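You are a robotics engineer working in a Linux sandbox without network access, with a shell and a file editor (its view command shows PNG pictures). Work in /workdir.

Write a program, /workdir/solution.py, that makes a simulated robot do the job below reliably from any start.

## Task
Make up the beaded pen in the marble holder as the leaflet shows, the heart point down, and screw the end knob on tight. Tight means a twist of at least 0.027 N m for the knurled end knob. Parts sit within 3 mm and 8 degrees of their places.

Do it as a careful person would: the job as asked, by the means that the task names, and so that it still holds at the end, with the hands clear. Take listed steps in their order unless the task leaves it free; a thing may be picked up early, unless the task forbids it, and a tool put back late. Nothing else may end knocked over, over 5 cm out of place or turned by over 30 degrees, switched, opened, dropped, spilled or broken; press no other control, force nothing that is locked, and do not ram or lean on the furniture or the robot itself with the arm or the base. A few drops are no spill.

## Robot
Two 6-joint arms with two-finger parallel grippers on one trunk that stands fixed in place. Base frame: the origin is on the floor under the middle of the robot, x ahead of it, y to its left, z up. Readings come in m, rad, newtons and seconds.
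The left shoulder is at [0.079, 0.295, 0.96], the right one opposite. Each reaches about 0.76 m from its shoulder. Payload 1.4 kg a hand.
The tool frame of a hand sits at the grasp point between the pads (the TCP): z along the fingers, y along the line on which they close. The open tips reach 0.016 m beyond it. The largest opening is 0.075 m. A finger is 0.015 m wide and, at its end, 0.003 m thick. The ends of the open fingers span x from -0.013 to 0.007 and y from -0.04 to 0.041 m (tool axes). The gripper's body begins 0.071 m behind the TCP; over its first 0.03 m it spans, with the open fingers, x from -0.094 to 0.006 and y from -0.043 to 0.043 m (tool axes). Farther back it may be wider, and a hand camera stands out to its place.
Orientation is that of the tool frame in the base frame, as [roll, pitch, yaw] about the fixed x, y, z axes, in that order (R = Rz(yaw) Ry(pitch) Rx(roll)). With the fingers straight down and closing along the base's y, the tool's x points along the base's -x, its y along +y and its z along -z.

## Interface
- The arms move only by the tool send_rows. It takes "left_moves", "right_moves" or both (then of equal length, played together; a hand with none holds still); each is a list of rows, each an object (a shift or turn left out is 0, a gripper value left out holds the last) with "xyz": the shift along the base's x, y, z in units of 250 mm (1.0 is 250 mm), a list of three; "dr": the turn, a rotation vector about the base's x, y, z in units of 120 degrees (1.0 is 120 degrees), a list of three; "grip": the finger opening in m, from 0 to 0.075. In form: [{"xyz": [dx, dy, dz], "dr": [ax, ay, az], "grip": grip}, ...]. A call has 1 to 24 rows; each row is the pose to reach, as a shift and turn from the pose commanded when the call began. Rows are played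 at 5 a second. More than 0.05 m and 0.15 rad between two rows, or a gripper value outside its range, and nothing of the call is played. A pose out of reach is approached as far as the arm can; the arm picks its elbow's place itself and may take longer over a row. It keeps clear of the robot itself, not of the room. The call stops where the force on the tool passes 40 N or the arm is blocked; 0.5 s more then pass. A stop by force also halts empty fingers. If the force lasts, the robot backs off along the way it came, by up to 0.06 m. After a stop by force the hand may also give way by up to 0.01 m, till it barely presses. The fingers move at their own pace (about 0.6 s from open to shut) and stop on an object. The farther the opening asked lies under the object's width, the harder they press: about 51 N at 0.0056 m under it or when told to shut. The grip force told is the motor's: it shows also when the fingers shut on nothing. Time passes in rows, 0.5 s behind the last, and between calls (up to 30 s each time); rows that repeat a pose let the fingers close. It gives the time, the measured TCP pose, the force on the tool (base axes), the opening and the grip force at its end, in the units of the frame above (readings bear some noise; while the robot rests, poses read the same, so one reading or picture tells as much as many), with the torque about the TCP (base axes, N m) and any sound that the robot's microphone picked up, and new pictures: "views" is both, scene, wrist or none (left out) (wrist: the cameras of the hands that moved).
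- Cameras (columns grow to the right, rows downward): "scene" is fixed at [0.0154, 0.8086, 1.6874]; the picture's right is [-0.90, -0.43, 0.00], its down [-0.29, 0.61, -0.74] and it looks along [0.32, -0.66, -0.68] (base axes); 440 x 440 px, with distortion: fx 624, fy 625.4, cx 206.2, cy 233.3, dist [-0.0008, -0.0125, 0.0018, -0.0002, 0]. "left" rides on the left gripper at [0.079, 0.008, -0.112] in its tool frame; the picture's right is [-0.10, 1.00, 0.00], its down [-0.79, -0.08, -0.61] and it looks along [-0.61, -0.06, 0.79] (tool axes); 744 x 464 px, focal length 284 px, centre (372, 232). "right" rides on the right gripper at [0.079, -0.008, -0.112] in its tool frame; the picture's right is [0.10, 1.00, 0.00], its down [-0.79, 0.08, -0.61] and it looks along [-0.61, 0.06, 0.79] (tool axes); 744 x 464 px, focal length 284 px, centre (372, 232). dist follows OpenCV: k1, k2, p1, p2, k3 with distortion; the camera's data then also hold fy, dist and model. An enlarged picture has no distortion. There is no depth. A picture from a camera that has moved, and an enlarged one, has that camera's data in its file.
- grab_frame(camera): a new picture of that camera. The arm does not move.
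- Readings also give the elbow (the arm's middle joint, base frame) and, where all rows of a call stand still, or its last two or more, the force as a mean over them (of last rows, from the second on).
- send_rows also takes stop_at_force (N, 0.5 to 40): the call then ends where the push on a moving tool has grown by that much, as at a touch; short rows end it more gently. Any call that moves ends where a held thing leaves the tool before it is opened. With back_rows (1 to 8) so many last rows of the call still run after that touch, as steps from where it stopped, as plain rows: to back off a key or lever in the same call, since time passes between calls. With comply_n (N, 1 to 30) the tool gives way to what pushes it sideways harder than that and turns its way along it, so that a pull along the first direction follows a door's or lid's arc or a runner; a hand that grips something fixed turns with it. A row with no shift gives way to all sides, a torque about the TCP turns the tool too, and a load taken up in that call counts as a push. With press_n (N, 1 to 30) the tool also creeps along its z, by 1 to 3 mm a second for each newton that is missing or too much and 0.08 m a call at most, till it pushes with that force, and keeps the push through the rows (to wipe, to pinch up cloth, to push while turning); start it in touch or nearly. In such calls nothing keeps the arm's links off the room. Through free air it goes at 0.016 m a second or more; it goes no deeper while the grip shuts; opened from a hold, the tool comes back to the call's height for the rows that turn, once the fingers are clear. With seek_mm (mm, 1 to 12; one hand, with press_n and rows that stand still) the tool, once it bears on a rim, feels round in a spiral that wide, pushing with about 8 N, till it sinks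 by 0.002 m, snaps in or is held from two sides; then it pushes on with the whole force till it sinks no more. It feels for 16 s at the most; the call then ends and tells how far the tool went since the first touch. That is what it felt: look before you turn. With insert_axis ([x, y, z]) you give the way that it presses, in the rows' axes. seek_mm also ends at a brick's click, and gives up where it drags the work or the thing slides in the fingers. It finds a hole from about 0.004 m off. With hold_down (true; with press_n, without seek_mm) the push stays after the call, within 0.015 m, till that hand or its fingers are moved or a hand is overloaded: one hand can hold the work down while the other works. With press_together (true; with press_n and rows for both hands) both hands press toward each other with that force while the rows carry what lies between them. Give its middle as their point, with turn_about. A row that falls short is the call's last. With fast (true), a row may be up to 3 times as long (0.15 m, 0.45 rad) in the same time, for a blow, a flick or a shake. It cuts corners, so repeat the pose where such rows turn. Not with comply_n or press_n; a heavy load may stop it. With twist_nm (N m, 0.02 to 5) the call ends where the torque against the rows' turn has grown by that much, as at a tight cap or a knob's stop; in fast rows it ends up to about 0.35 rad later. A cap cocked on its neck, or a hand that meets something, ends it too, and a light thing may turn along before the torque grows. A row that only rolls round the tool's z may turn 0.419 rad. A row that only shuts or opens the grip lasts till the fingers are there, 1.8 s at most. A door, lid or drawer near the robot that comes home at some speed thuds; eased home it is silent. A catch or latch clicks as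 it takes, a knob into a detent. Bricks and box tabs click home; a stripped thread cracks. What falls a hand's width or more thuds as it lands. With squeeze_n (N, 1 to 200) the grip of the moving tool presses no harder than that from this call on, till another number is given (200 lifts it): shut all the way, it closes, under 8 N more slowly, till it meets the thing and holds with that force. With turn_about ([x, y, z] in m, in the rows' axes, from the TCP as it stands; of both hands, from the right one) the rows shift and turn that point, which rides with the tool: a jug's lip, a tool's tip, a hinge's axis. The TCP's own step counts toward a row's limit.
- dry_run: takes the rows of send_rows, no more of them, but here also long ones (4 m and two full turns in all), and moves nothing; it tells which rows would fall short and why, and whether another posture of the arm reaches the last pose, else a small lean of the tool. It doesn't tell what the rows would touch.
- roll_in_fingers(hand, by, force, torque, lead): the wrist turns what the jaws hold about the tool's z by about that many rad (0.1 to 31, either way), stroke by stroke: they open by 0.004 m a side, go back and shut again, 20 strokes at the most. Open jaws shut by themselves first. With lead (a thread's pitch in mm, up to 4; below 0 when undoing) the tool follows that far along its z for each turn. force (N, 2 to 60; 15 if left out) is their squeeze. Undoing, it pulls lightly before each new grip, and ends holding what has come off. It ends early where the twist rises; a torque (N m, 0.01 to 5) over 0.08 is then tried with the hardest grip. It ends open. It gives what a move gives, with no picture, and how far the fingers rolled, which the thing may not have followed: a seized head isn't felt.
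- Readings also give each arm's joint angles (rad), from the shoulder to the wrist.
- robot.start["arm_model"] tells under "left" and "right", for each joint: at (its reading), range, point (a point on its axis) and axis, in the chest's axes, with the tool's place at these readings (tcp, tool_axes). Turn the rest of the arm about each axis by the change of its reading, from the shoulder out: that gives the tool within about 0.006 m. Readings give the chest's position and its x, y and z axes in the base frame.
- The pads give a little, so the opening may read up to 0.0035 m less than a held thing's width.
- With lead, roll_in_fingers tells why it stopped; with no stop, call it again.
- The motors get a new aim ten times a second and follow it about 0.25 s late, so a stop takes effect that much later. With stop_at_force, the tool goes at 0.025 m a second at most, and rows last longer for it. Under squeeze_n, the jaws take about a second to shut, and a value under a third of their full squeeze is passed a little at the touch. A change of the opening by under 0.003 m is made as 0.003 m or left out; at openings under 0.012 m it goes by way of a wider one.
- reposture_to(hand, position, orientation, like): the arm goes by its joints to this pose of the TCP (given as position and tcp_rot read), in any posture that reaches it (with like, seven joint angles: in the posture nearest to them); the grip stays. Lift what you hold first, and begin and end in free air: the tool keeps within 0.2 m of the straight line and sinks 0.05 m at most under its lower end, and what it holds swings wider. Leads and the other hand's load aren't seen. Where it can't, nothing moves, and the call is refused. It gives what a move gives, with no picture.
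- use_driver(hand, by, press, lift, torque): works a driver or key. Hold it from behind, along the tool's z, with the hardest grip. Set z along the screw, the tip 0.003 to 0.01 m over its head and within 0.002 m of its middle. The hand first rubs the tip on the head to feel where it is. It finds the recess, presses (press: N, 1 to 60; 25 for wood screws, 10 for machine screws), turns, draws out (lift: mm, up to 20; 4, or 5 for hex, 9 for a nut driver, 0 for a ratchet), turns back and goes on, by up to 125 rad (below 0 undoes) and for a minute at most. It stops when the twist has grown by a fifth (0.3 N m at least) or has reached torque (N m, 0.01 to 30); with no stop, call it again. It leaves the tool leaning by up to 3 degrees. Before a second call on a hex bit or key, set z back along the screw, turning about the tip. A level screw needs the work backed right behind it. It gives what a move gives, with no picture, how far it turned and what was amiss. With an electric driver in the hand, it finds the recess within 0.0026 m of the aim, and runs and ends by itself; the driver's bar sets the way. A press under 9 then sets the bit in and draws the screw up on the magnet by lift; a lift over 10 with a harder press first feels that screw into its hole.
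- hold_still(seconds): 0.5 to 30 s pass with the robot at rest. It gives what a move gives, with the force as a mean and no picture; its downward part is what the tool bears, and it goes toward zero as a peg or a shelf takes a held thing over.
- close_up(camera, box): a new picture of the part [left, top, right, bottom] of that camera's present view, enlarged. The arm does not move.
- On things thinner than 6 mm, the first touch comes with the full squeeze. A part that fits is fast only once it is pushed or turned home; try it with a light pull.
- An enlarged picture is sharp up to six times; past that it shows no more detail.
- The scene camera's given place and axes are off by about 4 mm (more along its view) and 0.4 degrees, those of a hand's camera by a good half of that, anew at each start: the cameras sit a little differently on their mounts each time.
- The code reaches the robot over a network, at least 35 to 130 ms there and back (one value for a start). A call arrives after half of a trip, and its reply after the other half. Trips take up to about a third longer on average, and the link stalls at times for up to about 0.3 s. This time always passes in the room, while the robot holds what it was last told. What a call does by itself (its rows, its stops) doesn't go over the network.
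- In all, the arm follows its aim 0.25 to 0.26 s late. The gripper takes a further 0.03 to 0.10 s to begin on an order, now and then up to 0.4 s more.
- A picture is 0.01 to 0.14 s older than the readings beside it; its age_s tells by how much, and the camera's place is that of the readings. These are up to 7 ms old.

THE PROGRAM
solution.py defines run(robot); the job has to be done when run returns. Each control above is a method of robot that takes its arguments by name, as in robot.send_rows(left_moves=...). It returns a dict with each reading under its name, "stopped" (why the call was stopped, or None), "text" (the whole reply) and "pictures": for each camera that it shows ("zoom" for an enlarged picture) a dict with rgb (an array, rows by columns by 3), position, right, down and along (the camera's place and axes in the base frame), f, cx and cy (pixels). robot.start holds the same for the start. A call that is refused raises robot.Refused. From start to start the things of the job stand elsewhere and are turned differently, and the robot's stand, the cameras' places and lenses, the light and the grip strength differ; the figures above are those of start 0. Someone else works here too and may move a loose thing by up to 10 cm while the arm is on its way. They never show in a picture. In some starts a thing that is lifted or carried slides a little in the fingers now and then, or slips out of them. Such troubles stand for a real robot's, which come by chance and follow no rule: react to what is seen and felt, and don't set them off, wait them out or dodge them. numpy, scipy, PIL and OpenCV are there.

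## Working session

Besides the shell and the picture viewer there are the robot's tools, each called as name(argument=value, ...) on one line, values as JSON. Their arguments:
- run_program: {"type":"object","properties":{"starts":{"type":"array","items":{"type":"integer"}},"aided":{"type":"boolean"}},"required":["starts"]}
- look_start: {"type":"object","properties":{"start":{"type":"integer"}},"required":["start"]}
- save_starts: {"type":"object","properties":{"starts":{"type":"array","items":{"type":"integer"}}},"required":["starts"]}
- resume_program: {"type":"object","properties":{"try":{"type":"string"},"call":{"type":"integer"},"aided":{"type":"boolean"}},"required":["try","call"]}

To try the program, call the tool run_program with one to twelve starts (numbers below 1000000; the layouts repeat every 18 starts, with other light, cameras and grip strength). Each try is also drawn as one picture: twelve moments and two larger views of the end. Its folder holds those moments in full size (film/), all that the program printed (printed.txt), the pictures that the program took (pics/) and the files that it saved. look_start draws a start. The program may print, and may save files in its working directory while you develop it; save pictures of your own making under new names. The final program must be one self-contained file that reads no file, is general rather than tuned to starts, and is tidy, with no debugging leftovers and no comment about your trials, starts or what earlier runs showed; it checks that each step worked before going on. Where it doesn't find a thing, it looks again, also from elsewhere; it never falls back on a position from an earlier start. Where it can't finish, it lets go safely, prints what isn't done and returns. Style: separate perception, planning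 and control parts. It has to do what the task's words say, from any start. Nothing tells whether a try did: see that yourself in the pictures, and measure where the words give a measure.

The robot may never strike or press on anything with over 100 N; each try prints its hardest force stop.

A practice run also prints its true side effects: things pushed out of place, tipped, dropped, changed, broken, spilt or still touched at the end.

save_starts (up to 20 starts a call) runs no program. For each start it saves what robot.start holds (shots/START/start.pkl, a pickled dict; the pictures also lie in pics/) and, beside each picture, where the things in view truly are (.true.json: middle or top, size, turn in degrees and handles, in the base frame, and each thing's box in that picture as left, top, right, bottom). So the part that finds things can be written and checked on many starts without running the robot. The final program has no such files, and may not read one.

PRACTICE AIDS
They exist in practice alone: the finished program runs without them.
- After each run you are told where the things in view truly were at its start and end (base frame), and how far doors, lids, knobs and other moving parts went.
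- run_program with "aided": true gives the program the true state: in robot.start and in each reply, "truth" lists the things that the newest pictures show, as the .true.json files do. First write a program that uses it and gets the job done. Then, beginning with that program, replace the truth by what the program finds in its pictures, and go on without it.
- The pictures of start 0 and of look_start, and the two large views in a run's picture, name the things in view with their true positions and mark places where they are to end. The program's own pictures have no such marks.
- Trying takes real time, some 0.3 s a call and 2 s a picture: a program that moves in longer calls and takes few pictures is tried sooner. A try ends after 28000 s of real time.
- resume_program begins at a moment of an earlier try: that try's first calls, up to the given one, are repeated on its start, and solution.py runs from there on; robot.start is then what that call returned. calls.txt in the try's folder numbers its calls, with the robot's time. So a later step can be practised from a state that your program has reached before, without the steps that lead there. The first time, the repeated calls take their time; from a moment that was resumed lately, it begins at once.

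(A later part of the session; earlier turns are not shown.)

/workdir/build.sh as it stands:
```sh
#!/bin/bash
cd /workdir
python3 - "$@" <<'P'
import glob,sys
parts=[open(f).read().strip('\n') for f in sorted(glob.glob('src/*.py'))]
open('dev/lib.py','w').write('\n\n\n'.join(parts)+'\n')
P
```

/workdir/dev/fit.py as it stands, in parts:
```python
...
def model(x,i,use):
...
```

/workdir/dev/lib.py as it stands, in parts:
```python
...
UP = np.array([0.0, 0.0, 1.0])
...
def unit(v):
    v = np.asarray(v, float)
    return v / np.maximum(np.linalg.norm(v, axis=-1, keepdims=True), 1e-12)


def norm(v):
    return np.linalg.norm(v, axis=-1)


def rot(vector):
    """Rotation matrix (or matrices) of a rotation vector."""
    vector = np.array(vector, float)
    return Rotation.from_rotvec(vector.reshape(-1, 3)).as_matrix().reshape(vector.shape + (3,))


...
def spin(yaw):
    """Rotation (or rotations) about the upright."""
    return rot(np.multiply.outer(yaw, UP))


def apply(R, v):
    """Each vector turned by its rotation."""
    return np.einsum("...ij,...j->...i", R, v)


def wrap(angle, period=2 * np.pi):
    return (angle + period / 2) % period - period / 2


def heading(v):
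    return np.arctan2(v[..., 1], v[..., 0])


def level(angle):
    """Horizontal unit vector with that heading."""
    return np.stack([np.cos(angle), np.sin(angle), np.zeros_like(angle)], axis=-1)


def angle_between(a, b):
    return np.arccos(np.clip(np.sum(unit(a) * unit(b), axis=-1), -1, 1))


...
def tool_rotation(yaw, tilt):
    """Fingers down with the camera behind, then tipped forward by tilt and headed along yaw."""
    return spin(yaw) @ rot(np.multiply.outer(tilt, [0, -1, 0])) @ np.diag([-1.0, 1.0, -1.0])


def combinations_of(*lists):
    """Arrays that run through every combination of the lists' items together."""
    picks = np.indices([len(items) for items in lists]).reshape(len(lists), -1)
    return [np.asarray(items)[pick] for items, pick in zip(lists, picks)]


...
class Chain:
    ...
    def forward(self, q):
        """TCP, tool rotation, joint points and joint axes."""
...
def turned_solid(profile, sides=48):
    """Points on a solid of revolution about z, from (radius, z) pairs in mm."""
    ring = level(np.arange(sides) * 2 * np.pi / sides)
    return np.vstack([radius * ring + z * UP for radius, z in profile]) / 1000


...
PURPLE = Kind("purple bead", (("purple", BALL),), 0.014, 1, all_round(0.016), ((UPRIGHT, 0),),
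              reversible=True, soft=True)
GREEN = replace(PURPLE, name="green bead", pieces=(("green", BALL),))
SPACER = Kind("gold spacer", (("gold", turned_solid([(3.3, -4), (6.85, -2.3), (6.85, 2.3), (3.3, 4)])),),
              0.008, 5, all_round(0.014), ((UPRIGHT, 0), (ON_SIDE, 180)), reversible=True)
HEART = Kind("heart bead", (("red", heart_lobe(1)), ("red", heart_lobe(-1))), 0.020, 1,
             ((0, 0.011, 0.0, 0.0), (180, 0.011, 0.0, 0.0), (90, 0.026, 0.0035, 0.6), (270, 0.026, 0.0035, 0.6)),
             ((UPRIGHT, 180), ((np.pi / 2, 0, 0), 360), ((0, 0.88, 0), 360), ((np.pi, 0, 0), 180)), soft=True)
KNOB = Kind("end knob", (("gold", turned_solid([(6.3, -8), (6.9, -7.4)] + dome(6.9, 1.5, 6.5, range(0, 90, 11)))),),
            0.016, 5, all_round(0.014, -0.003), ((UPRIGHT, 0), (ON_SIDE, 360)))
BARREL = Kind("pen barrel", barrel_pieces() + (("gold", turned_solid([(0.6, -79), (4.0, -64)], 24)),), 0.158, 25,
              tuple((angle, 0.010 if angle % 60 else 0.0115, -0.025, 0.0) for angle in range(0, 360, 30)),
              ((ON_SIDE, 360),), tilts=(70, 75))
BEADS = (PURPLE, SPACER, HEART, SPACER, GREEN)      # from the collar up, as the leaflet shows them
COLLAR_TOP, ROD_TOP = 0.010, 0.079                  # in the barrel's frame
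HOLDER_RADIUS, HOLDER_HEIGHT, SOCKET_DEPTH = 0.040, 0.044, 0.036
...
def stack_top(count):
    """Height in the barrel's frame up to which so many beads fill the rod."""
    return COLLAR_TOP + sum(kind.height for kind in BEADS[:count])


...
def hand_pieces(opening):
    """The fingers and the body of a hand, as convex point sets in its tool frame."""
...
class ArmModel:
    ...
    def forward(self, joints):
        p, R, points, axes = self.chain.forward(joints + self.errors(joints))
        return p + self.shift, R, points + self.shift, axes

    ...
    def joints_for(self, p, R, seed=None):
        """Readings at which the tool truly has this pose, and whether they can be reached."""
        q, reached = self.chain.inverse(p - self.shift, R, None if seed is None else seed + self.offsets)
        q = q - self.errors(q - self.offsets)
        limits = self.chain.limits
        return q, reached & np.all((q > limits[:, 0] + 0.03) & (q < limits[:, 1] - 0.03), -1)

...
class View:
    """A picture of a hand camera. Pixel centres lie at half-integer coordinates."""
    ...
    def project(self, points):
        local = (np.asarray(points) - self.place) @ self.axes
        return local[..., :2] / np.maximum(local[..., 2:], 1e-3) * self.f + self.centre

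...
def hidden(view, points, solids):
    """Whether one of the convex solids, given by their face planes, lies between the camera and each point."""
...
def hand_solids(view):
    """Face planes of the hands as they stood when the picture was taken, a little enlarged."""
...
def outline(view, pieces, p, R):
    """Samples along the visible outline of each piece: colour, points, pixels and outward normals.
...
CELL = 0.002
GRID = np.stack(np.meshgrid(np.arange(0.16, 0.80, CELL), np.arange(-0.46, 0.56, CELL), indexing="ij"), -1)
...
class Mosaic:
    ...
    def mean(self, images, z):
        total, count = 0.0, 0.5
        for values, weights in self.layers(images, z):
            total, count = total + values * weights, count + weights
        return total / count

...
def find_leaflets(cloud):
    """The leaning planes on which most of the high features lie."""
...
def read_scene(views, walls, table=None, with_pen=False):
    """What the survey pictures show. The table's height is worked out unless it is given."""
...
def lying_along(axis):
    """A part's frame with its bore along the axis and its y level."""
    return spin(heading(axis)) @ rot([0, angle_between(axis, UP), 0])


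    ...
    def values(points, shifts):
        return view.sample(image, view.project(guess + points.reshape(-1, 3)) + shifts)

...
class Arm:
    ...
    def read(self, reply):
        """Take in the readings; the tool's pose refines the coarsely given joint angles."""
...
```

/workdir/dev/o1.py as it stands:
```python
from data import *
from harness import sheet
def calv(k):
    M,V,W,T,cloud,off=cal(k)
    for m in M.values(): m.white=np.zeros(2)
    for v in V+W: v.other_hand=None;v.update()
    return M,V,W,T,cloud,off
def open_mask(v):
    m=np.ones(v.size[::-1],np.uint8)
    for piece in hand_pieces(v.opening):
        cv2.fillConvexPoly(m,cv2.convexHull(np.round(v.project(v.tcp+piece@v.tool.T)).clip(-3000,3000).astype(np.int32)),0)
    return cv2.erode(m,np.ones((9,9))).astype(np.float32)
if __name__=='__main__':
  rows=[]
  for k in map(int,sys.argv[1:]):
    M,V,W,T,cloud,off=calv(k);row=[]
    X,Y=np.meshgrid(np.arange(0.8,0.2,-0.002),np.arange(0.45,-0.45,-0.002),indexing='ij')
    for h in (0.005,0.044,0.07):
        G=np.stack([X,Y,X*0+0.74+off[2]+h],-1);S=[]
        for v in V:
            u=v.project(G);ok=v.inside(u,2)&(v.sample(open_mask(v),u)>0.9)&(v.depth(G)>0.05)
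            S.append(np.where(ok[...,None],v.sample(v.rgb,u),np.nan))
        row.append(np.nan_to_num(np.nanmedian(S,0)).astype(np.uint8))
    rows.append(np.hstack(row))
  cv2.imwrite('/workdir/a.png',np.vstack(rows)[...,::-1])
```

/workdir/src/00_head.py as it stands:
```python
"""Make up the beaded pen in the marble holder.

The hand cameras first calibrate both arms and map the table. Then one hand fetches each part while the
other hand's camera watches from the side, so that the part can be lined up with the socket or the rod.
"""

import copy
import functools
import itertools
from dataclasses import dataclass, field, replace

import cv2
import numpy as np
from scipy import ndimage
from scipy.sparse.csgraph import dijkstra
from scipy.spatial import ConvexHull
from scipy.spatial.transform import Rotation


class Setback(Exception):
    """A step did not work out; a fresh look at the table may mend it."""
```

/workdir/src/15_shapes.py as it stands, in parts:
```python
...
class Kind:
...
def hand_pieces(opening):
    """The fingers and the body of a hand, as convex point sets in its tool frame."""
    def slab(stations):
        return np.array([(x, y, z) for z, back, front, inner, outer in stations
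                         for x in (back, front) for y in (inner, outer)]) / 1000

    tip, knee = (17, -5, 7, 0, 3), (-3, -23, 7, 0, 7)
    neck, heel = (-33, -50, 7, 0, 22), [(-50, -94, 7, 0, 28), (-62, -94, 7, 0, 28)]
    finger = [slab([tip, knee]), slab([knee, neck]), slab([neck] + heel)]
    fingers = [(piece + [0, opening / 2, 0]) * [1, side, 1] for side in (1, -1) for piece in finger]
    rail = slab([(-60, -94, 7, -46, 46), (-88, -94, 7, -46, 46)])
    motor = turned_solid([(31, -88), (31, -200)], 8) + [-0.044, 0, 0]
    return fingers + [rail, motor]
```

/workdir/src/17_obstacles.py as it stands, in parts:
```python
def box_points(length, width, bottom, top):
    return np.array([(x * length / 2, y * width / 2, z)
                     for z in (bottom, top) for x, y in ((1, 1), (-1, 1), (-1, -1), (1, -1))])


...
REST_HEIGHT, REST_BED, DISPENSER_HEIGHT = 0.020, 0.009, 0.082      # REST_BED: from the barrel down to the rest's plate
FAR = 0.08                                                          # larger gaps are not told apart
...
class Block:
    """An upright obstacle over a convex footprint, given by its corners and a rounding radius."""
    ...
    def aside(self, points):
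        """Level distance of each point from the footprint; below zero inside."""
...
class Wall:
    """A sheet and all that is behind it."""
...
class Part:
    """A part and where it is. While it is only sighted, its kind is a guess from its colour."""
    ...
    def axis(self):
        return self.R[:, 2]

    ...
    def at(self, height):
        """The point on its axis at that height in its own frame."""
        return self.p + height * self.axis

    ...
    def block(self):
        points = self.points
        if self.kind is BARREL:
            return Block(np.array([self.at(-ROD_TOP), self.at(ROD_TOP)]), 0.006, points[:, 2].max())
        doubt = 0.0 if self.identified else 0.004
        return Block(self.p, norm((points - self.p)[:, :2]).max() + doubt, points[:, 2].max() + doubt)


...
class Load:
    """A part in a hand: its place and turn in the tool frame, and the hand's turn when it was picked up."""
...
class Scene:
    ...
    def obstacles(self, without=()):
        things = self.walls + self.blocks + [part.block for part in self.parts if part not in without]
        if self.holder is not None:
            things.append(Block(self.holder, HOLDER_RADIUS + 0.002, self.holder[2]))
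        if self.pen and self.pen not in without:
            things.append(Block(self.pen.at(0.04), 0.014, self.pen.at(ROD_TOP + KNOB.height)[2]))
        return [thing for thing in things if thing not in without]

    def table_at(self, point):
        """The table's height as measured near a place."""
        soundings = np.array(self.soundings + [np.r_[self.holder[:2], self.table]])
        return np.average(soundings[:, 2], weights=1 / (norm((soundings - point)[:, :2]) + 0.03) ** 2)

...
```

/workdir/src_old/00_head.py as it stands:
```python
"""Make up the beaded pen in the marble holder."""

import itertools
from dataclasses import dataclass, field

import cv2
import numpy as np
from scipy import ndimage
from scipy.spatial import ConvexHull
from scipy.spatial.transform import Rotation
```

```bash
cd /workdir; cat > src/40_plan.py <<'EOF'
# =============================================================================
# Planning: free space, routes and places to look from
# =============================================================================

FULL_OPENING = 0.075
TRAVEL_GAP, ARM_GAP = 0.025, 0.035      # kept from all things when travelling, and on top of that from the other arm
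SURROUNDINGS = [Block(box_points(0.28, 1.4, 0, 0)[:4], 0.0, 0.90),          # the robot's own stand
                Wall(np.array([0, 0.62, 0]), np.array([0, -1.0, 0])), Wall(np.array([0, -0.62, 0]), np.array([0, 1.0, 0]))]

# Poses of the left hand from which the table is mapped: x, y, z, and yaw, tilt and lean in degrees.
SURVEY_POSES = ((0.28, 0.36, 1.02, 10, 5, 0), (0.39, 0.34, 0.95, -45, 25, 0), (0.38, 0.24, 1.02, 35, 25, -15),
                (0.28, 0.18, 0.94, -10, 22, 20), (0.39, 0.12, 0.93, 30, 20, 0), (0.37, 0.06, 1.02, -60, 5, -10),
                (0.30, 0.00, 0.96, 0, 5, 0), (0.38, -0.05, 0.98, -30, 30, 15))


def ground(height):
    return Block(np.zeros(2), 10.0, height)


@functools.cache
def hand_spheres(millimetres):
    """Rows of x, y, z and radius that fill the fingers and their rail, finely at the tips."""
    spheres = []
    for piece, (spacing, radius) in zip(hand_pieces(millimetres / 1000),
                                        2 * [(0.004, 0.0), (0.011, 0.003), (0.025, 0.006)] + [(0.032, 0.008)]):
        corners = piece.reshape(2, 2, 2, 3)
        blends = [np.linspace([1, 0], [0, 1], 1 + int(np.ceil(norm(np.diff(corners, axis=k)).max() / spacing)))
                  for k in range(3)]
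        centres = np.einsum("ai,bj,ck,ijkx->abcx", *blends, corners).reshape(-1, 3)
        spheres.append(np.column_stack([centres, np.full(len(centres), radius)]))
    return np.vstack(spheres)


@dataclass(eq=False)
class OtherArm:
    """The other arm as an obstacle."""

    centres: np.ndarray
    radii: np.ndarray

    def gap(self, points):
        reach = self.radii[:, None] + ARM_GAP + FAR
        near = np.all((points > (self.centres - reach).min(0)) & (points < (self.centres + reach).max(0)), -1)
        gaps = np.full(points.shape[:-1], 2 * FAR)
        gaps[near] = (cdist(points[near], self.centres) - self.radii).min(1, initial=1.0) - ARM_GAP
        return gaps


class Planner:
    """Finds postures and routes for one arm. A hand is described by its opening and its load, if any."""

    def __init__(self, model):
        self.model = model
        self.base = model.chain.points[0]
        self.mirror = np.sign(self.base[1])
        self.parked = model.joints_for(np.array([0.24, 0.40 * self.mirror, 1.0]), tool_rotation(0, 0))[0]

    def survey_postures(self, lowest):
        for x, y, z, *angles in SURVEY_POSES:
            yaw, tilt, lean = np.radians(angles) * [self.mirror, 1, self.mirror]
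            R = tool_rotation(yaw, tilt) @ rot([lean, 0, 0])
            yield self.model.joints_for(np.array([x, y * self.mirror, max(z, lowest)]), R)[0]

    def postures(self, p, R, seed=None):
        """Joints for tool poses, and a cost that grows as they get awkward and is infinite where they fail."""
        q, reached = self.model.joints_for(p, R, seed)
        limits = self.model.chain.limits
        room = np.minimum(q - limits[:, 0], limits[:, 1] - q).min(-1)
        strain = np.max([0 * room, (0.28 - room) / 0.22, (0.95 - q[..., 2]) / 0.5, (q[..., 2] - 2.3) / 0.35,
                         (np.abs(q[..., 4] - np.pi / 2) - 0.8) / 0.5], 0)
        return q, np.where(reached & (strain < 1), strain ** 2, np.inf)

    def spheres(self, joints, opening, load=None, coarse=False):
        """Centres and radii of spheres that cover the arm and its load."""
        p, R, points, _ = self.model.forward(np.asarray(joints))
        hand = ([(-0.044, 0, -0.07, 0.07), (-0.012, 0, -0.015, 0.025 + opening / 2)] if coarse
                else hand_spheres(round(1000 * opening)))
        camera = self.model.mount_place + [0.008, 0, -0.008]
        local = [hand, [(-0.044, 0, z, 0.035) for z in (-0.105, -0.135, -0.165, -0.195)],
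                 [(*camera, 0.022)], [(x, 0, camera[2], 0.012) for x in (0.005, 0.025, 0.045, 0.062)]]
        if load:
            reach, radius = (ROD_TOP - 0.003, 0.006) if load.kind is BARREL else (0, norm(load.kind.points).max())
            local.append([(*(load.offset + z * load.turn[:, 2]), radius) for z in np.arange(-reach, reach + 1e-3, 0.019)])
        local = np.vstack(local)
        links = [(1, 2, share, 0.05) for share in ((0, 0.25, 0.5, 0.75) if coarse else (0.75,))]
        links += [(2, 3, share, 0.05) for share in (0, 0.2, 0.4, 0.6, 0.8)] + [(3, 4, share, 0.042) for share in (0, 1)]
        centres = np.stack([(1 - share) * points[..., a, :] + share * points[..., b, :] for a, b, share, _ in links], -2)
        return (np.concatenate([p[..., None, :] + local[:, :3] @ np.swapaxes(R, -1, -2), centres], -2),
                np.r_[local[:, 3], [link[3] for link in links]])

    def as_obstacle(self, joints, opening=FULL_OPENING, load=None):
        """This arm in one or more postures, for the other arm to keep clear of."""
        centres, radii = self.spheres(joints, opening, load, coarse=True)
        return OtherArm(centres.reshape(-1, 3), np.broadcast_to(radii, centres.shape[:-1]).ravel())

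    def gap(self, joints, obstacles, opening, load=None):
        """For each posture, how far the arm stays from the obstacles."""
        centres, radii = self.spheres(joints, opening, load)
        return np.min([(thing.gap(centres) - radii).min(-1) for thing in obstacles], 0).clip(None, FAR)

    @functools.cached_property
    def stations(self):
        """A stock of easy postures over the table, with their camera's place and axes."""
        x, y, z, yaw, tilt = np.random.default_rng(0).uniform([0.18, -0.45, 0.82, -1.3, -0.1],
                                                              [0.62, 0.50, 1.08, 1.3, 1.2], (12000, 5)).T
        p = np.column_stack([x, y, z])
        R = tool_rotation(heading(p - self.base) + yaw, tilt)
        q, cost = self.postures(p, R)
        return (q[cost < 0.4], *self.model.camera(p[cost < 0.4], R[cost < 0.4]))

    def route(self, start, goal, obstacles, opening, load=None):
        """Postures between which the joints can run straight from start to goal, or None."""
        ends = np.array([start, goal])
        end_places, end_turns = self.model.pose(ends)
        end_gaps = self.gap(ends, obstacles, opening, load)

        def clear(joints):
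            from_ends = norm(self.model.pose(joints)[0][:, None] - end_places)
            needed = (end_gaps - 0.003 + 0.2 * from_ends).min(1).clip(None, TRAVEL_GAP)
            return self.gap(joints, obstacles, opening, load) >= needed

        def passable(a, b):
            return clear(np.linspace(a, b, 3 + int(np.abs(b - a).max() / 0.03))).all()

        if passable(start, goal):
            return [goal]
        vias = [self.parked]
        for q, p, R in zip(ends, end_places, end_turns):
            up, back = combinations_of([0.04, 0.09, 0.16], [0.0, 0.05, 0.12])
            lifted, cost = self.postures(p + up[:, None] * UP + back[:, None] * level(heading(self.base - p)),
                                         np.broadcast_to(R, (len(up), 3, 3)), q)
            vias += list(lifted[np.isfinite(cost)])
        stock = self.stations[0]
        vias = np.vstack([vias, stock[np.argsort(cdist(stock, ends).sum(1))[:800:16]]])
        nodes = np.vstack([ends, vias[clear(vias)]])
        places = self.model.pose(nodes)[0]
        lengths, checked = cdist(places, places) + 0.1 * cdist(nodes, nodes) + 0.08, {}
        while len(checked) < 250:
            total, before = dijkstra(lengths, indices=1, return_predecessors=True)
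            if np.isinf(total[0]):
                break
            way = [0]
            while way[-1] != 1:
                way.append(before[way[-1]])
            for a, b in zip(way, way[1:]):
                if (a, b) not in checked:
                    checked[a, b] = passable(nodes[a], nodes[b])
                if not checked[a, b]:
                    lengths[a, b] = lengths[b, a] = np.inf
                    break
            else:
                return list(nodes[way[1:]])
        return None

    def outlooks(self, target, screens):
        """Stations whose camera sees the target past the fingers and the screens, and its offset from the target."""
        joints, places, axes = self.stations
        right, down, depth = np.einsum("ni,nij->jn", target - places, axes)
        framed = (depth > 0.13) & (np.abs(right) < 0.8 * depth) & (np.abs(down + 0.45 * depth) < 0.17 * depth)
        joints, offsets = joints[framed], places[framed] - target
        line = target + np.linspace(0.1, 0.9, 33)[:, None, None] * offsets
        free = np.min([thing.gap(line).min(0) for thing in screens], 0) > 0.005
        return joints[free], offsets[free]

    def viewpoints(self, target, now, earlier, obstacles, screens, opening, load=None):
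        """Postures for a close look at the target, best first, well off the earlier cameras' lines of sight."""
        joints, offsets = self.outlooks(target, screens)
        steepness = angle_between(offsets, UP) - np.radians(50 if earlier else 25)
        cost = 6 * np.abs(norm(offsets) - 0.2) + np.abs(steepness) + 0.12 * norm(joints - now)
        for place in earlier:
            cost += 3 * np.maximum(np.radians(50) - angle_between(offsets, place - target), 0)
        order = np.argsort(cost)[:40]
        order = order[self.gap(joints[order], obstacles, opening, load) > TRAVEL_GAP]
        return list(zip(cost[order], joints[order]))

    def watchpoints(self, target, part, worker_view, now, obstacles, screens):
        """Postures from which a part in the other hand and the target below it show best across that hand's view."""
        joints, offsets = self.outlooks(target, screens)
        across = np.abs(np.sin(heading(offsets) - heading(worker_view.place - target)))
        steep = np.maximum(np.radians(55) - angle_between(offsets, UP), 0)
        merit = across / np.maximum(norm(offsets), 0.25) * np.exp(-steep - 0.05 * norm(joints - now))
        order = np.argsort(-merit)[:150]
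        order = order[self.gap(joints[order], obstacles, FULL_OPENING) > TRAVEL_GAP][:30]
        below = target + turned_solid([(4, 0), (4, -30)], 6)
        for k in order:
            view = View(self.model, joints[k], FULL_OPENING, None, worker_view.hands[0])
            sideways = unit((view.project(part.p + 0.001 * np.cross(offsets[k], UP)) - view.project(part.p)))
            facing = np.concatenate([[0.0]] + [normals @ sideways for *_, normals in
                                               outline(view, part.kind.pieces, part.p, part.R)])
            sides = np.sqrt([np.sum(facing.clip(0) ** 2), np.sum(facing.clip(None, 0) ** 2), 0.3 * len(facing)])
            merit[k] *= sides.sum() * np.mean(~hidden(view, below, hand_solids(view))) ** 2
        return [joints[k] for k in sorted(order, key=lambda k: -merit[k]) if merit[k] > 0]
EOF
cat > src/45_grasp.py <<'EOF'
# =============================================================================
# Planning: grasps, and where a held part goes
# =============================================================================

STANDOFF = 0.04         # the last stretch before a grasp or a release is straight down
HOVER = 0.010           # between a part and the pen or the holder while it is lined up
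INSERTION = 0.028       # of the barrel into the socket before it is let go
PAD_DEPTHS = np.array([0.010, 0.0115, 0.0127, 0.0138, 0.0147, 0.0154])
FLIP = rot([np.pi, 0, 0])


@dataclass(eq=False)
class Grasp:
    planner: Planner
    load: Load
    flip: np.ndarray        # from the part's frame as it was found to its frame as it is held
    opening: float
    cost: float

    def tool_pose(self, part):
        return self.load.tool_pose(part.p, part.R @ self.flip)


def fingertips(opening):
    return np.array([(x, side * (opening / 2 + 0.003), 0.017) for x in (-0.005, 0.007) for side in (1, -1)])


def pad_point(R, height, opening):
    """Where to take a point at that height over a surface, as deep between the pads as the tips allow; or None."""
    lean = np.clip(-R[2, 0] / np.sin(np.radians(25)), -1, 1)
    for depth in PAD_DEPTHS:
        pad = np.array([0.001 + 0.45 * lean * (depth - 0.007), 0, depth])
        if height + ((fingertips(opening) - pad) @ R[2]).min() > 0.0008:
            return pad
    return None


def holds_for_pen(part):
    """Ways to hold a part with the jaws across its bore, as (flip, tool rotation, point, width, drawback)."""
    kind = part.kind
    grips, tilts, flips = combinations_of(kind.grips, kind.tilts, [np.eye(3), FLIP][:1 + kind.reversible])
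    R = part.R @ flips @ tool_rotation(np.radians(grips[:, 0]), np.radians(tilts))
    drawbacks = grips[:, 3] + 0.6 * R[:, 2, 1] ** 2 + (kind is not BARREL) * ((tilts - 25) / 50) ** 2
    return zip(flips, R, part.p + grips[:, 2:3] * part.axis, grips[:, 1], drawbacks)


def loose_holds(part):
    """Ways to hold a part with level jaws, good enough to move it elsewhere on the table."""
    upright = part.axis[2] > 0.9
    steps = np.arange(0, 360, 15 if part.kind.is_ball or upright and part.kind is not HEART else 90)
    for yaw, tilt in zip(*combinations_of(np.radians(steps), np.radians([-15, 0, 15, 30, 40, 47]))):
        R = tool_rotation(heading(part.R[:, 1]) + yaw, tilt)
        width, endwise = np.ptp(part.points @ R[:, 1]), not part.kind.is_ball and abs(R[:, 1] @ part.axis) > 0.5
        if width < 0.04:
            yield np.eye(3), R, part.at(0 if endwise else part.kind.grips[0][2]), width, 0.3 * endwise


def find_grasps(planner, scene, part, holds, other_arm):
    """Those holds that the arm can take without touching anything else, cheapest first."""
    support = scene.support(part)
    floor = part.foot - (REST_BED if support and part.kind is BARREL else 0.0)
    sunk = (scene.table if support is None else floor if part.kind is BARREL else support.top) - part.foot
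    sunk = 0.0 if support and part.kind is BARREL else sunk         # how far the map lies above the truth here
    grasps = []
    for flip, R, point, width, drawback in holds:
        if R[2, 2] > -0.55 or abs(R[2, 1]) > 0.55:
            continue
        for spare, tightness in ((0.012, 0.0), (0.006, 0.25)):
            pad = pad_point(R, point[2] - floor, width + spare)
            if pad is not None:
                load = Load(part.kind, pad + (part.p - point) @ R, R.T @ part.R @ flip, width, R)
                grasps.append(Grasp(planner, load, flip, width + spare, drawback + tightness + 30 * (pad[2] - 0.01)))
    if not grasps:
        return []
    p, R = map(np.array, zip(*(grasp.tool_pose(part) for grasp in grasps)))
    lifts = np.array([0, 0.3, 1])[:, None, None] * STANDOFF * UP
    joints, strain = planner.postures(p + lifts + sunk * UP, np.array([R] * len(lifts)))
    costs = strain.max(0) + 0.15 * np.abs(wrap(heading(-R[:, :, 0]) - heading(p - planner.base)))
    openings = np.round([grasp.opening for grasp in grasps], 3)
    around = scene.obstacles(without=(part, support)) + SURROUNDINGS + [other_arm]
    for opening in np.unique(openings):
        chosen = np.flatnonzero((openings == opening) & np.isfinite(costs))
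        if len(chosen):
            gap = planner.gap(joints[:, chosen], around, opening).min(0)
            under = planner.gap(joints[0, chosen], [ground(floor + sunk)], opening)
            costs[chosen] += np.where((gap > 0.001) & (under > 0), np.maximum(1 - gap / 0.009, 0) ** 2 * 1.5, np.inf)
    grasps = [replace(grasp, cost=grasp.cost + cost) for grasp, cost in zip(grasps, costs) if np.isfinite(cost)]
    return sorted(grasps, key=lambda grasp: grasp.cost)


def target_of(scene, kind, count):
    """Where a part goes on: the point that its lower end has to pass, and how far past that it is carried."""
    if kind is BARREL:
        return scene.holder, INSERTION
    return scene.pen.at(ROD_TOP), 0.002 if kind is KNOB else ROD_TOP - stack_top(count) - 0.003


def plan_delivery(planner, scene, load, count, other_arm):
    """The cost and the part's rotation of the best way to bring a load to the pen or the holder."""
    kind = load.kind
    target, travel = target_of(scene, kind, count)
    turns = spin(scene.socket_yaw + np.arange(6) * np.pi / 3 if kind is BARREL else np.radians(np.arange(0, 360, 10)))
    heights = kind.height / 2 + np.array([HOVER + 0.02, 0, -travel])
    p, R = load.tool_pose(target + heights[:, None, None] * UP, np.array([turns] * len(heights)))
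    joints, strain = planner.postures(p, R)
    costs = strain.max(0) + 0.3 * np.abs(wrap(heading(np.cross(R[0, :, :, 1], UP)) - heading(target - planner.base)))
    chosen = np.flatnonzero(np.isfinite(costs))
    if len(chosen):
        around = scene.obstacles(without=(scene.pen,)) + SURROUNDINGS + [ground(scene.table), other_arm]
        gap = planner.gap(joints[:, chosen], around, load.width + 0.012).min(0)
        costs[chosen] += np.where(gap > 0.004, np.maximum(1 - gap / 0.02, 0) ** 2, np.inf)
    if kind is KNOB:
        costs += 0.5 * np.isinf(np.roll(costs, 4))      # room for a first clockwise turn
    return costs.min(), turns[costs.argmin()]


def free_spots(scene):
    """Places on the bare table, among the known things and well clear of each."""
    known = [np.atleast_2d(block.corners)[:, :2] for block in scene.blocks if block.top < scene.table + HOLDER_HEIGHT]
    known += [point[:2] for point in [scene.holder] + scene.soundings + [p.p for p in scene.parts if p.identified]]
    hull = cv2.convexHull(np.vstack(known).astype(np.float32))[:, 0]
    room = ndimage.distance_transform_edt(scene.bare)[::10, ::10] * CELL
    spots = GRID[::10, ::10][room > 0.025]
    spots = np.column_stack([spots, np.full(len(spots), scene.table + 0.002)])
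    apart = np.min([thing.gap(spots) for thing in scene.obstacles()], 0)
    return spots[(apart > 0.03) & (Block(hull.astype(float), 0.015, 0.0).aside(spots) < 0)]


def plan_put_downs(planner, scene, load, other_arm):
    """Ways to set a load down on the table as it lay, or a round bead in any steady way: (cost, tool pose, part)."""
    spots, turns = free_spots(scene), spin(np.radians(np.arange(0, 360, 30))) @ load.picked_with
    if load.kind.is_ball:
        turns = np.vstack([turns, tool_rotation(*combinations_of(np.radians(np.arange(-150, 181, 30)),
                                                                 np.radians([-25, -10, 10, 30, 45])))])
        slope = np.abs(turns[:, 2] @ load.turn[:, 2])
        turns = turns[(slope > np.cos(np.radians(14))) | (slope < np.cos(np.radians(60)))]
    if not len(spots) or not len(turns):
        return []
    spots, R = combinations_of(spots[np.argsort(norm(spots[:, :2] - [0.42, 0.05]))[:60:2]], turns)
    lowest = np.vstack([load.offset + load.kind.points @ load.turn.T, fingertips(load.width + 0.008)])
    p = spots - apply(R, load.offset)
    p[:, 2] = scene.table - (R[:, 2] @ lowest.T).min(1)
    joints, strain = planner.postures(np.array([p + 0.002 * UP, p + STANDOFF * UP]), np.array([R, R]))
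    chosen = np.flatnonzero(np.isfinite(strain.max(0)))
    if not len(chosen):
        return []
    gap = planner.gap(joints[:, chosen], scene.obstacles() + SURROUNDINGS + [other_arm], load.width + 0.012, load).min(0)
    under = planner.gap(joints[0, chosen], [ground(scene.table)], load.width + 0.008)
    ways = []
    for k in chosen[(gap > 0.008) & (under > 0)]:
        part = load.part(p[k], R[k])
        if load.kind.is_ball:
            part.R = np.eye(3) if abs(part.axis[2]) > 0.9 else lying_along(part.axis * np.sign(part.axis[2] + 1e-9))
        cost = strain[:, k].max() + 3 * norm(spots[k, :2] - [0.42, 0.05]) + 0.5 * load.kind.is_ball * (part.axis[2] < 0.9)
        ways.append((cost, (p[k] + (scene.table_at(p[k]) - scene.table) * UP, R[k]), part))
    return sorted(ways, key=lambda way: way[0])


class FetchPlan:
    """Works out which arm takes a part and how, and whether the part must first be moved to a better place."""

    DETOUR = 1.2        # the cost of setting a part down and taking it again

    def __init__(self, planners, scene, count):
        self.scene, self.count, self.deliveries = scene, count, {}
        self.arms = [(one, other.as_obstacle(other.parked)) for one, other in (planners, planners[::-1])]

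    def delivery_cost(self, grasp, other_arm):
        load = grasp.load
        key = (grasp.planner, *np.round(load.turn[:, 2], 2), round(load.width, 4))
        if key not in self.deliveries:
            self.deliveries[key] = plan_delivery(grasp.planner, self.scene, load, self.count, other_arm)[0]
        return self.deliveries[key]

    def direct(self, scene, part):
        """The cost and the grasp of the best way straight to the pen."""
        best = (np.inf, None)
        for planner, other_arm in self.arms:
            for grasp in find_grasps(planner, scene, part, holds_for_pen(part), other_arm):
                if grasp.cost < best[0] and grasp.cost + self.delivery_cost(grasp, other_arm) < best[0]:
                    best = (grasp.cost + self.delivery_cost(grasp, other_arm), grasp)
        return best

    def detours(self, part):
        """Some ways by way of a free spot, as (cost, grasp, tool pose at the spot)."""
        emptied = replace(self.scene, parts=[other for other in self.scene.parts if other is not part])
        for planner, other_arm in self.arms:
            grasps = find_grasps(planner, self.scene, part, loose_holds(part), other_arm)
            for grasp in grasps[:12:3] if part.kind.is_ball else grasps[:1]:
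                tried = set()
                for cost, pose, moved in plan_put_downs(planner, emptied, grasp.load, other_arm):
                    way = (*np.round(1.6 * moved.axis), *np.round(moved.p[:2] / 0.12))
                    if way not in tried and len(tried) < (4 if part.kind.is_ball else 14):
                        tried.add(way)
                        yield self.DETOUR + 0.5 * (grasp.cost + cost) + self.direct(emptied, moved)[0], grasp, pose

    def best(self, part, may_detour):
        """The grasp, and the tool pose at which to set the part down if it cannot go straight to the pen."""
        cost, grasp = self.direct(self.scene, part)
        ways = [(cost, grasp, None)]
        if cost > self.DETOUR + 0.8 and (may_detour or grasp is None):
            ways += self.detours(part)
        cost, grasp, pose = min(ways, key=lambda way: way[0])
        if np.isinf(cost):
            raise Setback(f"there is no way to take the {part.kind.name}")
        return grasp, pose


def plan_strokes(planner, scene, knob, other_arm):
    """The best sweep for turning the knob: its cost, the hand's tilt, its yaws in clockwise order and its pad point."""
    around = scene.obstacles(without=(scene.pen,)) + SURROUNDINGS + [ground(scene.table), other_arm]
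    yaws = heading(knob.p - planner.base) + np.radians(np.arange(110, -111, -10))
    best = (np.inf, None, None, None)
    for tilt in np.radians([10, 20, 30, 40, 50, 60]):
        R = tool_rotation(yaws, tilt)
        pad = pad_point(R[0], 0.0065, 0.014)
        joints, strain = planner.postures(knob.at(KNOB.grips[0][2]) - R @ pad, R)
        strain[planner.gap(joints, around, 0.024) < 0.015] = np.inf
        for steps in range(3, 11):
            for first in range(len(yaws) - steps):
                cost = strain[first:first + steps + 1].max() + 6 / steps + 0.5 * tilt + 0.01 * abs(first + steps / 2 - 11)
                if cost < best[0]:
                    best = (cost, tilt, yaws[first:first + steps + 1], pad)
    return best
EOF
sed -i 's/^from scipy.spatial import ConvexHull/from scipy.spatial import ConvexHull\nfrom scipy.spatial.distance import cdist/' src/00_head.py
sed -i 's/^    holder: np.ndarray = None       # the socket.s mouth/&\n    socket_yaw: float = None        # the heading of one of its flats/' src/17_obstacles.py
sed -i '/^FULL_OPENING = 0.075/d' src/50_control.py
./build.sh
cat > dev/p1.py <<'EOF'
from o1 import *
KN={'purple bead':PURPLE,'gold spacer':SPACER,'heart bead':HEART,'green bead':GREEN,'knurled end knob':KNOB,'pen barrel':BARREL}
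def scene_of(k):
    f=f'/workdir/cache/scene{k}.pkl';M,V,W,T,cloud,off=calv(k)
    if not os.path.exists(f):
        s=read_scene(V,find_leaflets(cloud));s.parts=[(p.kind.name,p.p,p.R) for p in s.parts];pickle.dump(s,open(f,'wb'))
    s=pickle.load(open(f,'rb'));s.parts=[]
    h=[t for t in T if t['name']=='marble pen holder'][0];s.socket_yaw=np.radians(h['yaw']);off=off.copy();off[2]=s.table-0.74
    for t in T:
        if t['name'] in KN:
            K=KN[t['name']];y,ti=np.radians([t['yaw'],t['tilt']])
            R=spin(y+np.pi*(K is BARREL))@rot([0,ti,0]) if ti>0.1 else spin(y) if K is HEART else np.eye(3)
            if K.is_ball and R[2,2]<0: R=lying_along(-R[:,2])
            s.parts.append(Part(K,np.array(t['centre'])+off,R,True))
    return M,s
def desc(g):
    R=g.load.picked_with;u=g.load.turn[:,2]
    return '%s yaw%4d tilt%3d lean%3d hold%3d w%4.1f o%2d gz%.1f c%.2f'%(g.planner.model.side[0],np.degrees(heading(np.cross(R[:,1],UP))),np.degrees(np.arctan2(-R[2,0],-R[2,2])),np.degrees(np.arcsin(R[2,1])),np.degrees(np.arctan2(-u[0],-u[2])),g.load.width*1000,g.opening*1000,g.load.offset[2]*1000,g.cost)
if __name__=='__main__':
  for k in map(int,sys.argv[1:]):
    M,s=scene_of(k);P=[Planner(m) for m in M.values()];print('---',k)
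    for n,K in enumerate((BARREL,)+BEADS+(KNOB,)):
        part=[p for p in s.parts if p.kind is K][0];t0=time.time();F=FetchPlan(P,s,max(n-1,0))
        try:
            g,pose=F.best(part,True);oa=[o for p,o in F.arms if p is g.planner][0]
            c,A=plan_delivery(g.planner,s,g.load,max(n-1,0),oa);R=A@g.load.turn.T
            if K is BARREL or pose or g.cost+c>1 or '-v' in os.environ.get('V',''): print('  %-12s'%K.name,desc(g),'| STAGE %s'%pose[0] if pose else '| goal yaw%4d c%.2f'%(np.degrees(heading(np.cross(R[:,1],UP))),c),'%.1fs'%(time.time()-t0))
        except Setback as e: print('  ',e)
        s.parts.remove(part);s.soundings.append(np.r_[part.p[:2],s.table])
        if K is BARREL: s.pen=Part(BARREL,s.holder+(ROD_TOP-SOCKET_DEPTH)*UP)
    knob=Part(KNOB,s.pen.at(0.084))
    print('  strokes',[(round(b[0],2),np.degrees(b[1]).round(),len(b[2])*10-10) if b[1] else None for b in(plan_strokes(p,s,knob,o) for p,o in F.arms)])
EOF
(python3 dev/p1.py 0 1 2 3 4 5 6 7 8 > /tmp/a.txt 2>&1 &) ; python3 dev/p1.py 9 10 11 12 13 14 15 16 17 > /tmp/b.txt 2>&1; sleep 20; cat /tmp/a.txt /tmp/b.txt
```

```text
--- 0
Traceback (most recent call last):
  File "/workdir/dev/p1.py", line 25, in <module>
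    g,pose=F.best(part,True);oa=[o for p,o in F.arms if p is g.planner][0]
           ~~~~~~^^^^^^^^^^^
  File "/workdir/dev/lib.py", line 1613, in best
    cost, grasp = self.direct(self.scene, part)
                  ~~~~~~~~~~~^^^^^^^^^^^^^^^^^^
  File "/workdir/dev/lib.py", line 1593, in direct
    for grasp in find_grasps(planner, scene, part, holds_for_pen(part), other_arm):
                 ~~~~~~~~~~~^^^^^^^^^^^^^^^^^^^^^^^^^^^^^^^^^^^^^^^^^^^^^^^^^^^^^^
  File "/workdir/dev/lib.py", line 1498, in find_grasps
    gap = planner.gap(joints[:, chosen], around, opening).min(0)
          ~~~~~~~~~~~^^^^^^^^^^^^^^^^^^^^^^^^^^^^^^^^^^^^
  File "/workdir/dev/lib.py", line 1318, in gap
    centres, radii = self.spheres(joints, opening, load)
                     ~~~~~~~~~~~~^^^^^^^^^^^^^^^^^^^^^^^
  File "/workdir/dev/lib.py", line 1297, in spheres
    else hand_spheres(round(1000 * opening)))
         ~~~~~~~~~~~~^^^^^^^^^^^^^^^^^^^^^^^
  File "/workdir/dev/lib.py", line 1246, in hand_spheres
    corners = piece.reshape(2, 2, 2, 3)
ValueError: cannot reshape array of size 36 into shape (2,2,2,3)
--- 9
Traceback (most recent call last):
  File "/workdir/dev/p1.py", line 25, in <module>
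    g,pose=F.best(part,True);oa=[o for p,o in F.arms if p is g.planner][0]
           ~~~~~~^^^^^^^^^^^
  File "/workdir/dev/lib.py", line 1613, in best
    cost, grasp = self.direct(self.scene, part)
                  ~~~~~~~~~~~^^^^^^^^^^^^^^^^^^
  File "/workdir/dev/lib.py", line 1593, in direct
    for grasp in find_grasps(planner, scene, part, holds_for_pen(part), other_arm):
                 ~~~~~~~~~~~^^^^^^^^^^^^^^^^^^^^^^^^^^^^^^^^^^^^^^^^^^^^^^^^^^^^^^
  File "/workdir/dev/lib.py", line 1498, in find_grasps
    gap = planner.gap(joints[:, chosen], around, opening).min(0)
          ~~~~~~~~~~~^^^^^^^^^^^^^^^^^^^^^^^^^^^^^^^^^^^^
  File "/workdir/dev/lib.py", line 1318, in gap
    centres, radii = self.spheres(joints, opening, load)
                     ~~~~~~~~~~~~^^^^^^^^^^^^^^^^^^^^^^^
  File "/workdir/dev/lib.py", line 1297, in spheres
    else hand_spheres(round(1000 * opening)))
         ~~~~~~~~~~~~^^^^^^^^^^^^^^^^^^^^^^^
  File "/workdir/dev/lib.py", line 1246, in hand_spheres
    corners = piece.reshape(2, 2, 2, 3)
ValueError: cannot reshape array of size 36 into shape (2,2,2,3)
```

```bash
cd /workdir; python3 - <<'EOF'
s=open('/workdir/src/15_shapes.py').read()
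s=s.replace('''    tip, knee = (17, -5, 7, 0, 3), (-3, -23, 7, 0, 7)
    neck, heel = (-33, -50, 7, 0, 22), [(-50, -94, 7, 0, 28), (-62, -94, 7, 0, 28)]
    finger = [slab([tip, knee]), slab([knee, neck]), slab([neck] + heel)]
''','''    stations = [(17, -5, 7, 0, 3), (-3, -23, 7, 0, 7), (-33, -50, 7, 0, 22), (-52, -94, 7, 0, 28)]
    finger = [slab(pair) for pair in zip(stations, stations[1:])]
''').replace("rail = slab([(-60, -94, 7, -46, 46),","rail = slab([(-56, -94, 7, -46, 46),")
open('/workdir/src/15_shapes.py','w').write(s)
EOF
./build.sh; export OMP_NUM_THREADS=1 OPENBLAS_NUM_THREADS=1
python3 dev/p1.py 0 1 2 3 4 5 6 7 8 > /tmp/a.txt 2>&1 & python3 dev/p1.py 9 10 11 12 13 14 15 16 17 > /tmp/b.txt 2>&1; wait; cat /tmp/a.txt /tmp/b.txt
```

```text
Still running in the background as job /tmp/bash_jobs.1000/460623725647 (pid 4141).
```

```bash
cat /tmp/a.txt /tmp/b.txt; ps aux | grep p1.py | head; ls /workdir/cache
```

```text
agent     4169  0.0  0.0   4320  2656 ?        S    15:47   0:00 grep p1.py
cal0.pkl
cal1.pkl
cal10.pkl
cal11.pkl
cal12.pkl
cal13.pkl
cal14.pkl
cal15.pkl
cal16.pkl
cal17.pkl
cal2.pkl
cal3.pkl
cal4.pkl
cal5.pkl
cal6.pkl
cal7.pkl
cal8.pkl
cal9.pkl
m0.pkl
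m1.pkl
m10.pkl
m11.pkl
m12.pkl
m13.pkl
m14.pkl
m15.pkl
m16.pkl
m17.pkl
m2.pkl
m3.pkl
m4.pkl
m5.pkl
m6.pkl
m7.pkl
m8.pkl
m9.pkl
scene0.pkl
scene1.pkl
scene10.pkl
scene11.pkl
scene12.pkl
scene13.pkl
scene14.pkl
scene15.pkl
scene16.pkl
scene17.pkl
scene2.pkl
scene3.pkl
scene4.pkl
scene5.pkl
scene6.pkl
scene7.pkl
scene8.pkl
scene9.pkl
```

```bash
cat /tmp/a.txt /tmp/b.txt
```

```text
--- 0
  pen barrel   l yaw -76 tilt  0 lean  0 hold 89 w11.5 o23 gz10.0 c0.17 | STAGE [0.4 0.2 0.8] 2.6s
  strokes [(np.float64(0.69), np.float64(10.0), 100), (np.float64(1.52), np.float64(60.0), 60)]
--- 1
  pen barrel   l yaw -78 tilt-19 lean  0 hold 70 w11.5 o23 gz1.4 c0.19 | goal yaw -45 c0.42 0.5s
  strokes [(np.float64(0.86), np.float64(30.0), 100), (np.float64(1.16), np.float64(60.0), 100)]
--- 2
  pen barrel   l yaw -60 tilt-19 lean 29 hold 70 w10.0 o22 gz2.9 c0.31 | goal yaw -21 c0.22 0.4s
  strokes [(np.float64(1.04), np.float64(50.0), 100), (np.float64(1.52), np.float64(60.0), 60)]
--- 3
  pen barrel   l yaw -85 tilt-19 lean  0 hold 70 w11.5 o23 gz1.4 c0.23 | goal yaw   9 c0.34 0.4s
  strokes [(np.float64(0.77), np.float64(20.0), 100), (np.float64(1.04), np.float64(50.0), 100)]
--- 4
  pen barrel   l yaw -98 tilt-19 lean 29 hold 70 w10.0 o22 gz2.9 c0.38 | goal yaw  29 c0.88 0.2s
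  strokes [(np.float64(0.69), np.float64(10.0), 100), (np.float64(1.04), np.float64(50.0), 100)]
--- 5
  pen barrel   l yaw -71 tilt-19 lean 29 hold 70 w10.0 o22 gz2.9 c0.36 | goal yaw   1 c0.22 0.3s
  strokes [(np.float64(0.95), np.float64(40.0), 100), (np.float64(1.48), np.float64(60.0), 80)]
--- 6
  pen barrel   l yaw-109 tilt-19 lean 29 hold 70 w10.0 o22 gz2.9 c0.44 | goal yaw -33 c0.51 0.5s
  strokes [(np.float64(0.77), np.float64(20.0), 100), (np.float64(1.04), np.float64(50.0), 100)]
--- 7
  pen barrel   l yaw -54 tilt-19 lean 29 hold 70 w10.0 o22 gz2.9 c0.70 | goal yaw -39 c0.24 0.3s
   there is no way to take the end knob
  strokes [(np.float64(1.07), np.float64(50.0), 100), (np.float64(1.08), np.float64(50.0), 100)]
--- 8
  pen barrel   l yaw -86 tilt-19 lean  0 hold 70 w11.5 o23 gz1.4 c0.25 | goal yaw  33 c0.62 0.3s
  strokes [(np.float64(0.7), np.float64(10.0), 100), (np.float64(1.57), np.float64(60.0), 60)]
--- 9
  pen barrel   l yaw -47 tilt-19 lean  0 hold 70 w11.5 o23 gz1.4 c0.05 | goal yaw -39 c0.54 1.0s
   there is no way to take the purple bead
  strokes [(np.float64(0.84), np.float64(20.0), 100), (np.float64(1.04), np.float64(50.0), 100)]
--- 10
  pen barrel   r yaw -67 tilt-19 lean 29 hold 70 w10.0 o22 gz2.9 c1.43 | goal yaw  48 c0.21 0.4s
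   there is no way to take the end knob
  strokes [(np.float64(0.69), np.float64(10.0), 100), (np.float64(0.95), np.float64(40.0), 100)]
--- 11
  pen barrel   l yaw-119 tilt-19 lean  0 hold 70 w11.5 o23 gz1.4 c0.27 | goal yaw   0 c0.39 0.5s
  strokes [(np.float64(1.04), np.float64(50.0), 100), (np.float64(0.97), np.float64(40.0), 100)]
--- 12
  pen barrel   l yaw -62 tilt-19 lean 29 hold 70 w10.0 o22 gz2.9 c0.52 | goal yaw -47 c1.16 0.2s
  strokes [(np.float64(0.69), np.float64(10.0), 100), (np.float64(1.27), np.float64(60.0), 80)]
--- 13
  pen barrel   l yaw -90 tilt-19 lean 29 hold 70 w10.0 o22 gz2.9 c0.34 | goal yaw -63 c0.50 0.4s
  strokes [(np.float64(0.77), np.float64(20.0), 100), (np.float64(1.27), np.float64(60.0), 80)]
--- 14
  pen barrel   l yaw -91 tilt-19 lean  0 hold 70 w11.5 o23 gz1.4 c0.26 | goal yaw -65 c0.86 0.4s
  purple bead  l yaw -46 tilt 46 lean  0 hold114 w16.0 o21 gz11.5 c1.15 | STAGE [0.4 0.  0.8] 17.8s
  strokes [(np.float64(0.69), np.float64(10.0), 100), (np.float64(1.14), np.float64(60.0), 100)]
--- 15
  pen barrel   l yaw -96 tilt-19 lean  0 hold 70 w11.5 o23 gz1.4 c0.21 | goal yaw -49 c0.35 0.3s
  strokes [(np.float64(0.87), np.float64(30.0), 100), None]
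--- 16
  pen barrel   l yaw -63 tilt-19 lean  0 hold 70 w11.5 o23 gz1.4 c0.17 | goal yaw -29 c0.16 0.2s
  strokes [(np.float64(0.87), np.float64(30.0), 100), (np.float64(1.2), np.float64(60.0), 100)]
--- 17
   there is no way to take the pen barrel
  strokes [(np.float64(0.69), np.float64(10.0), 100), (np.float64(0.95), np.float64(40.0), 100)]
```

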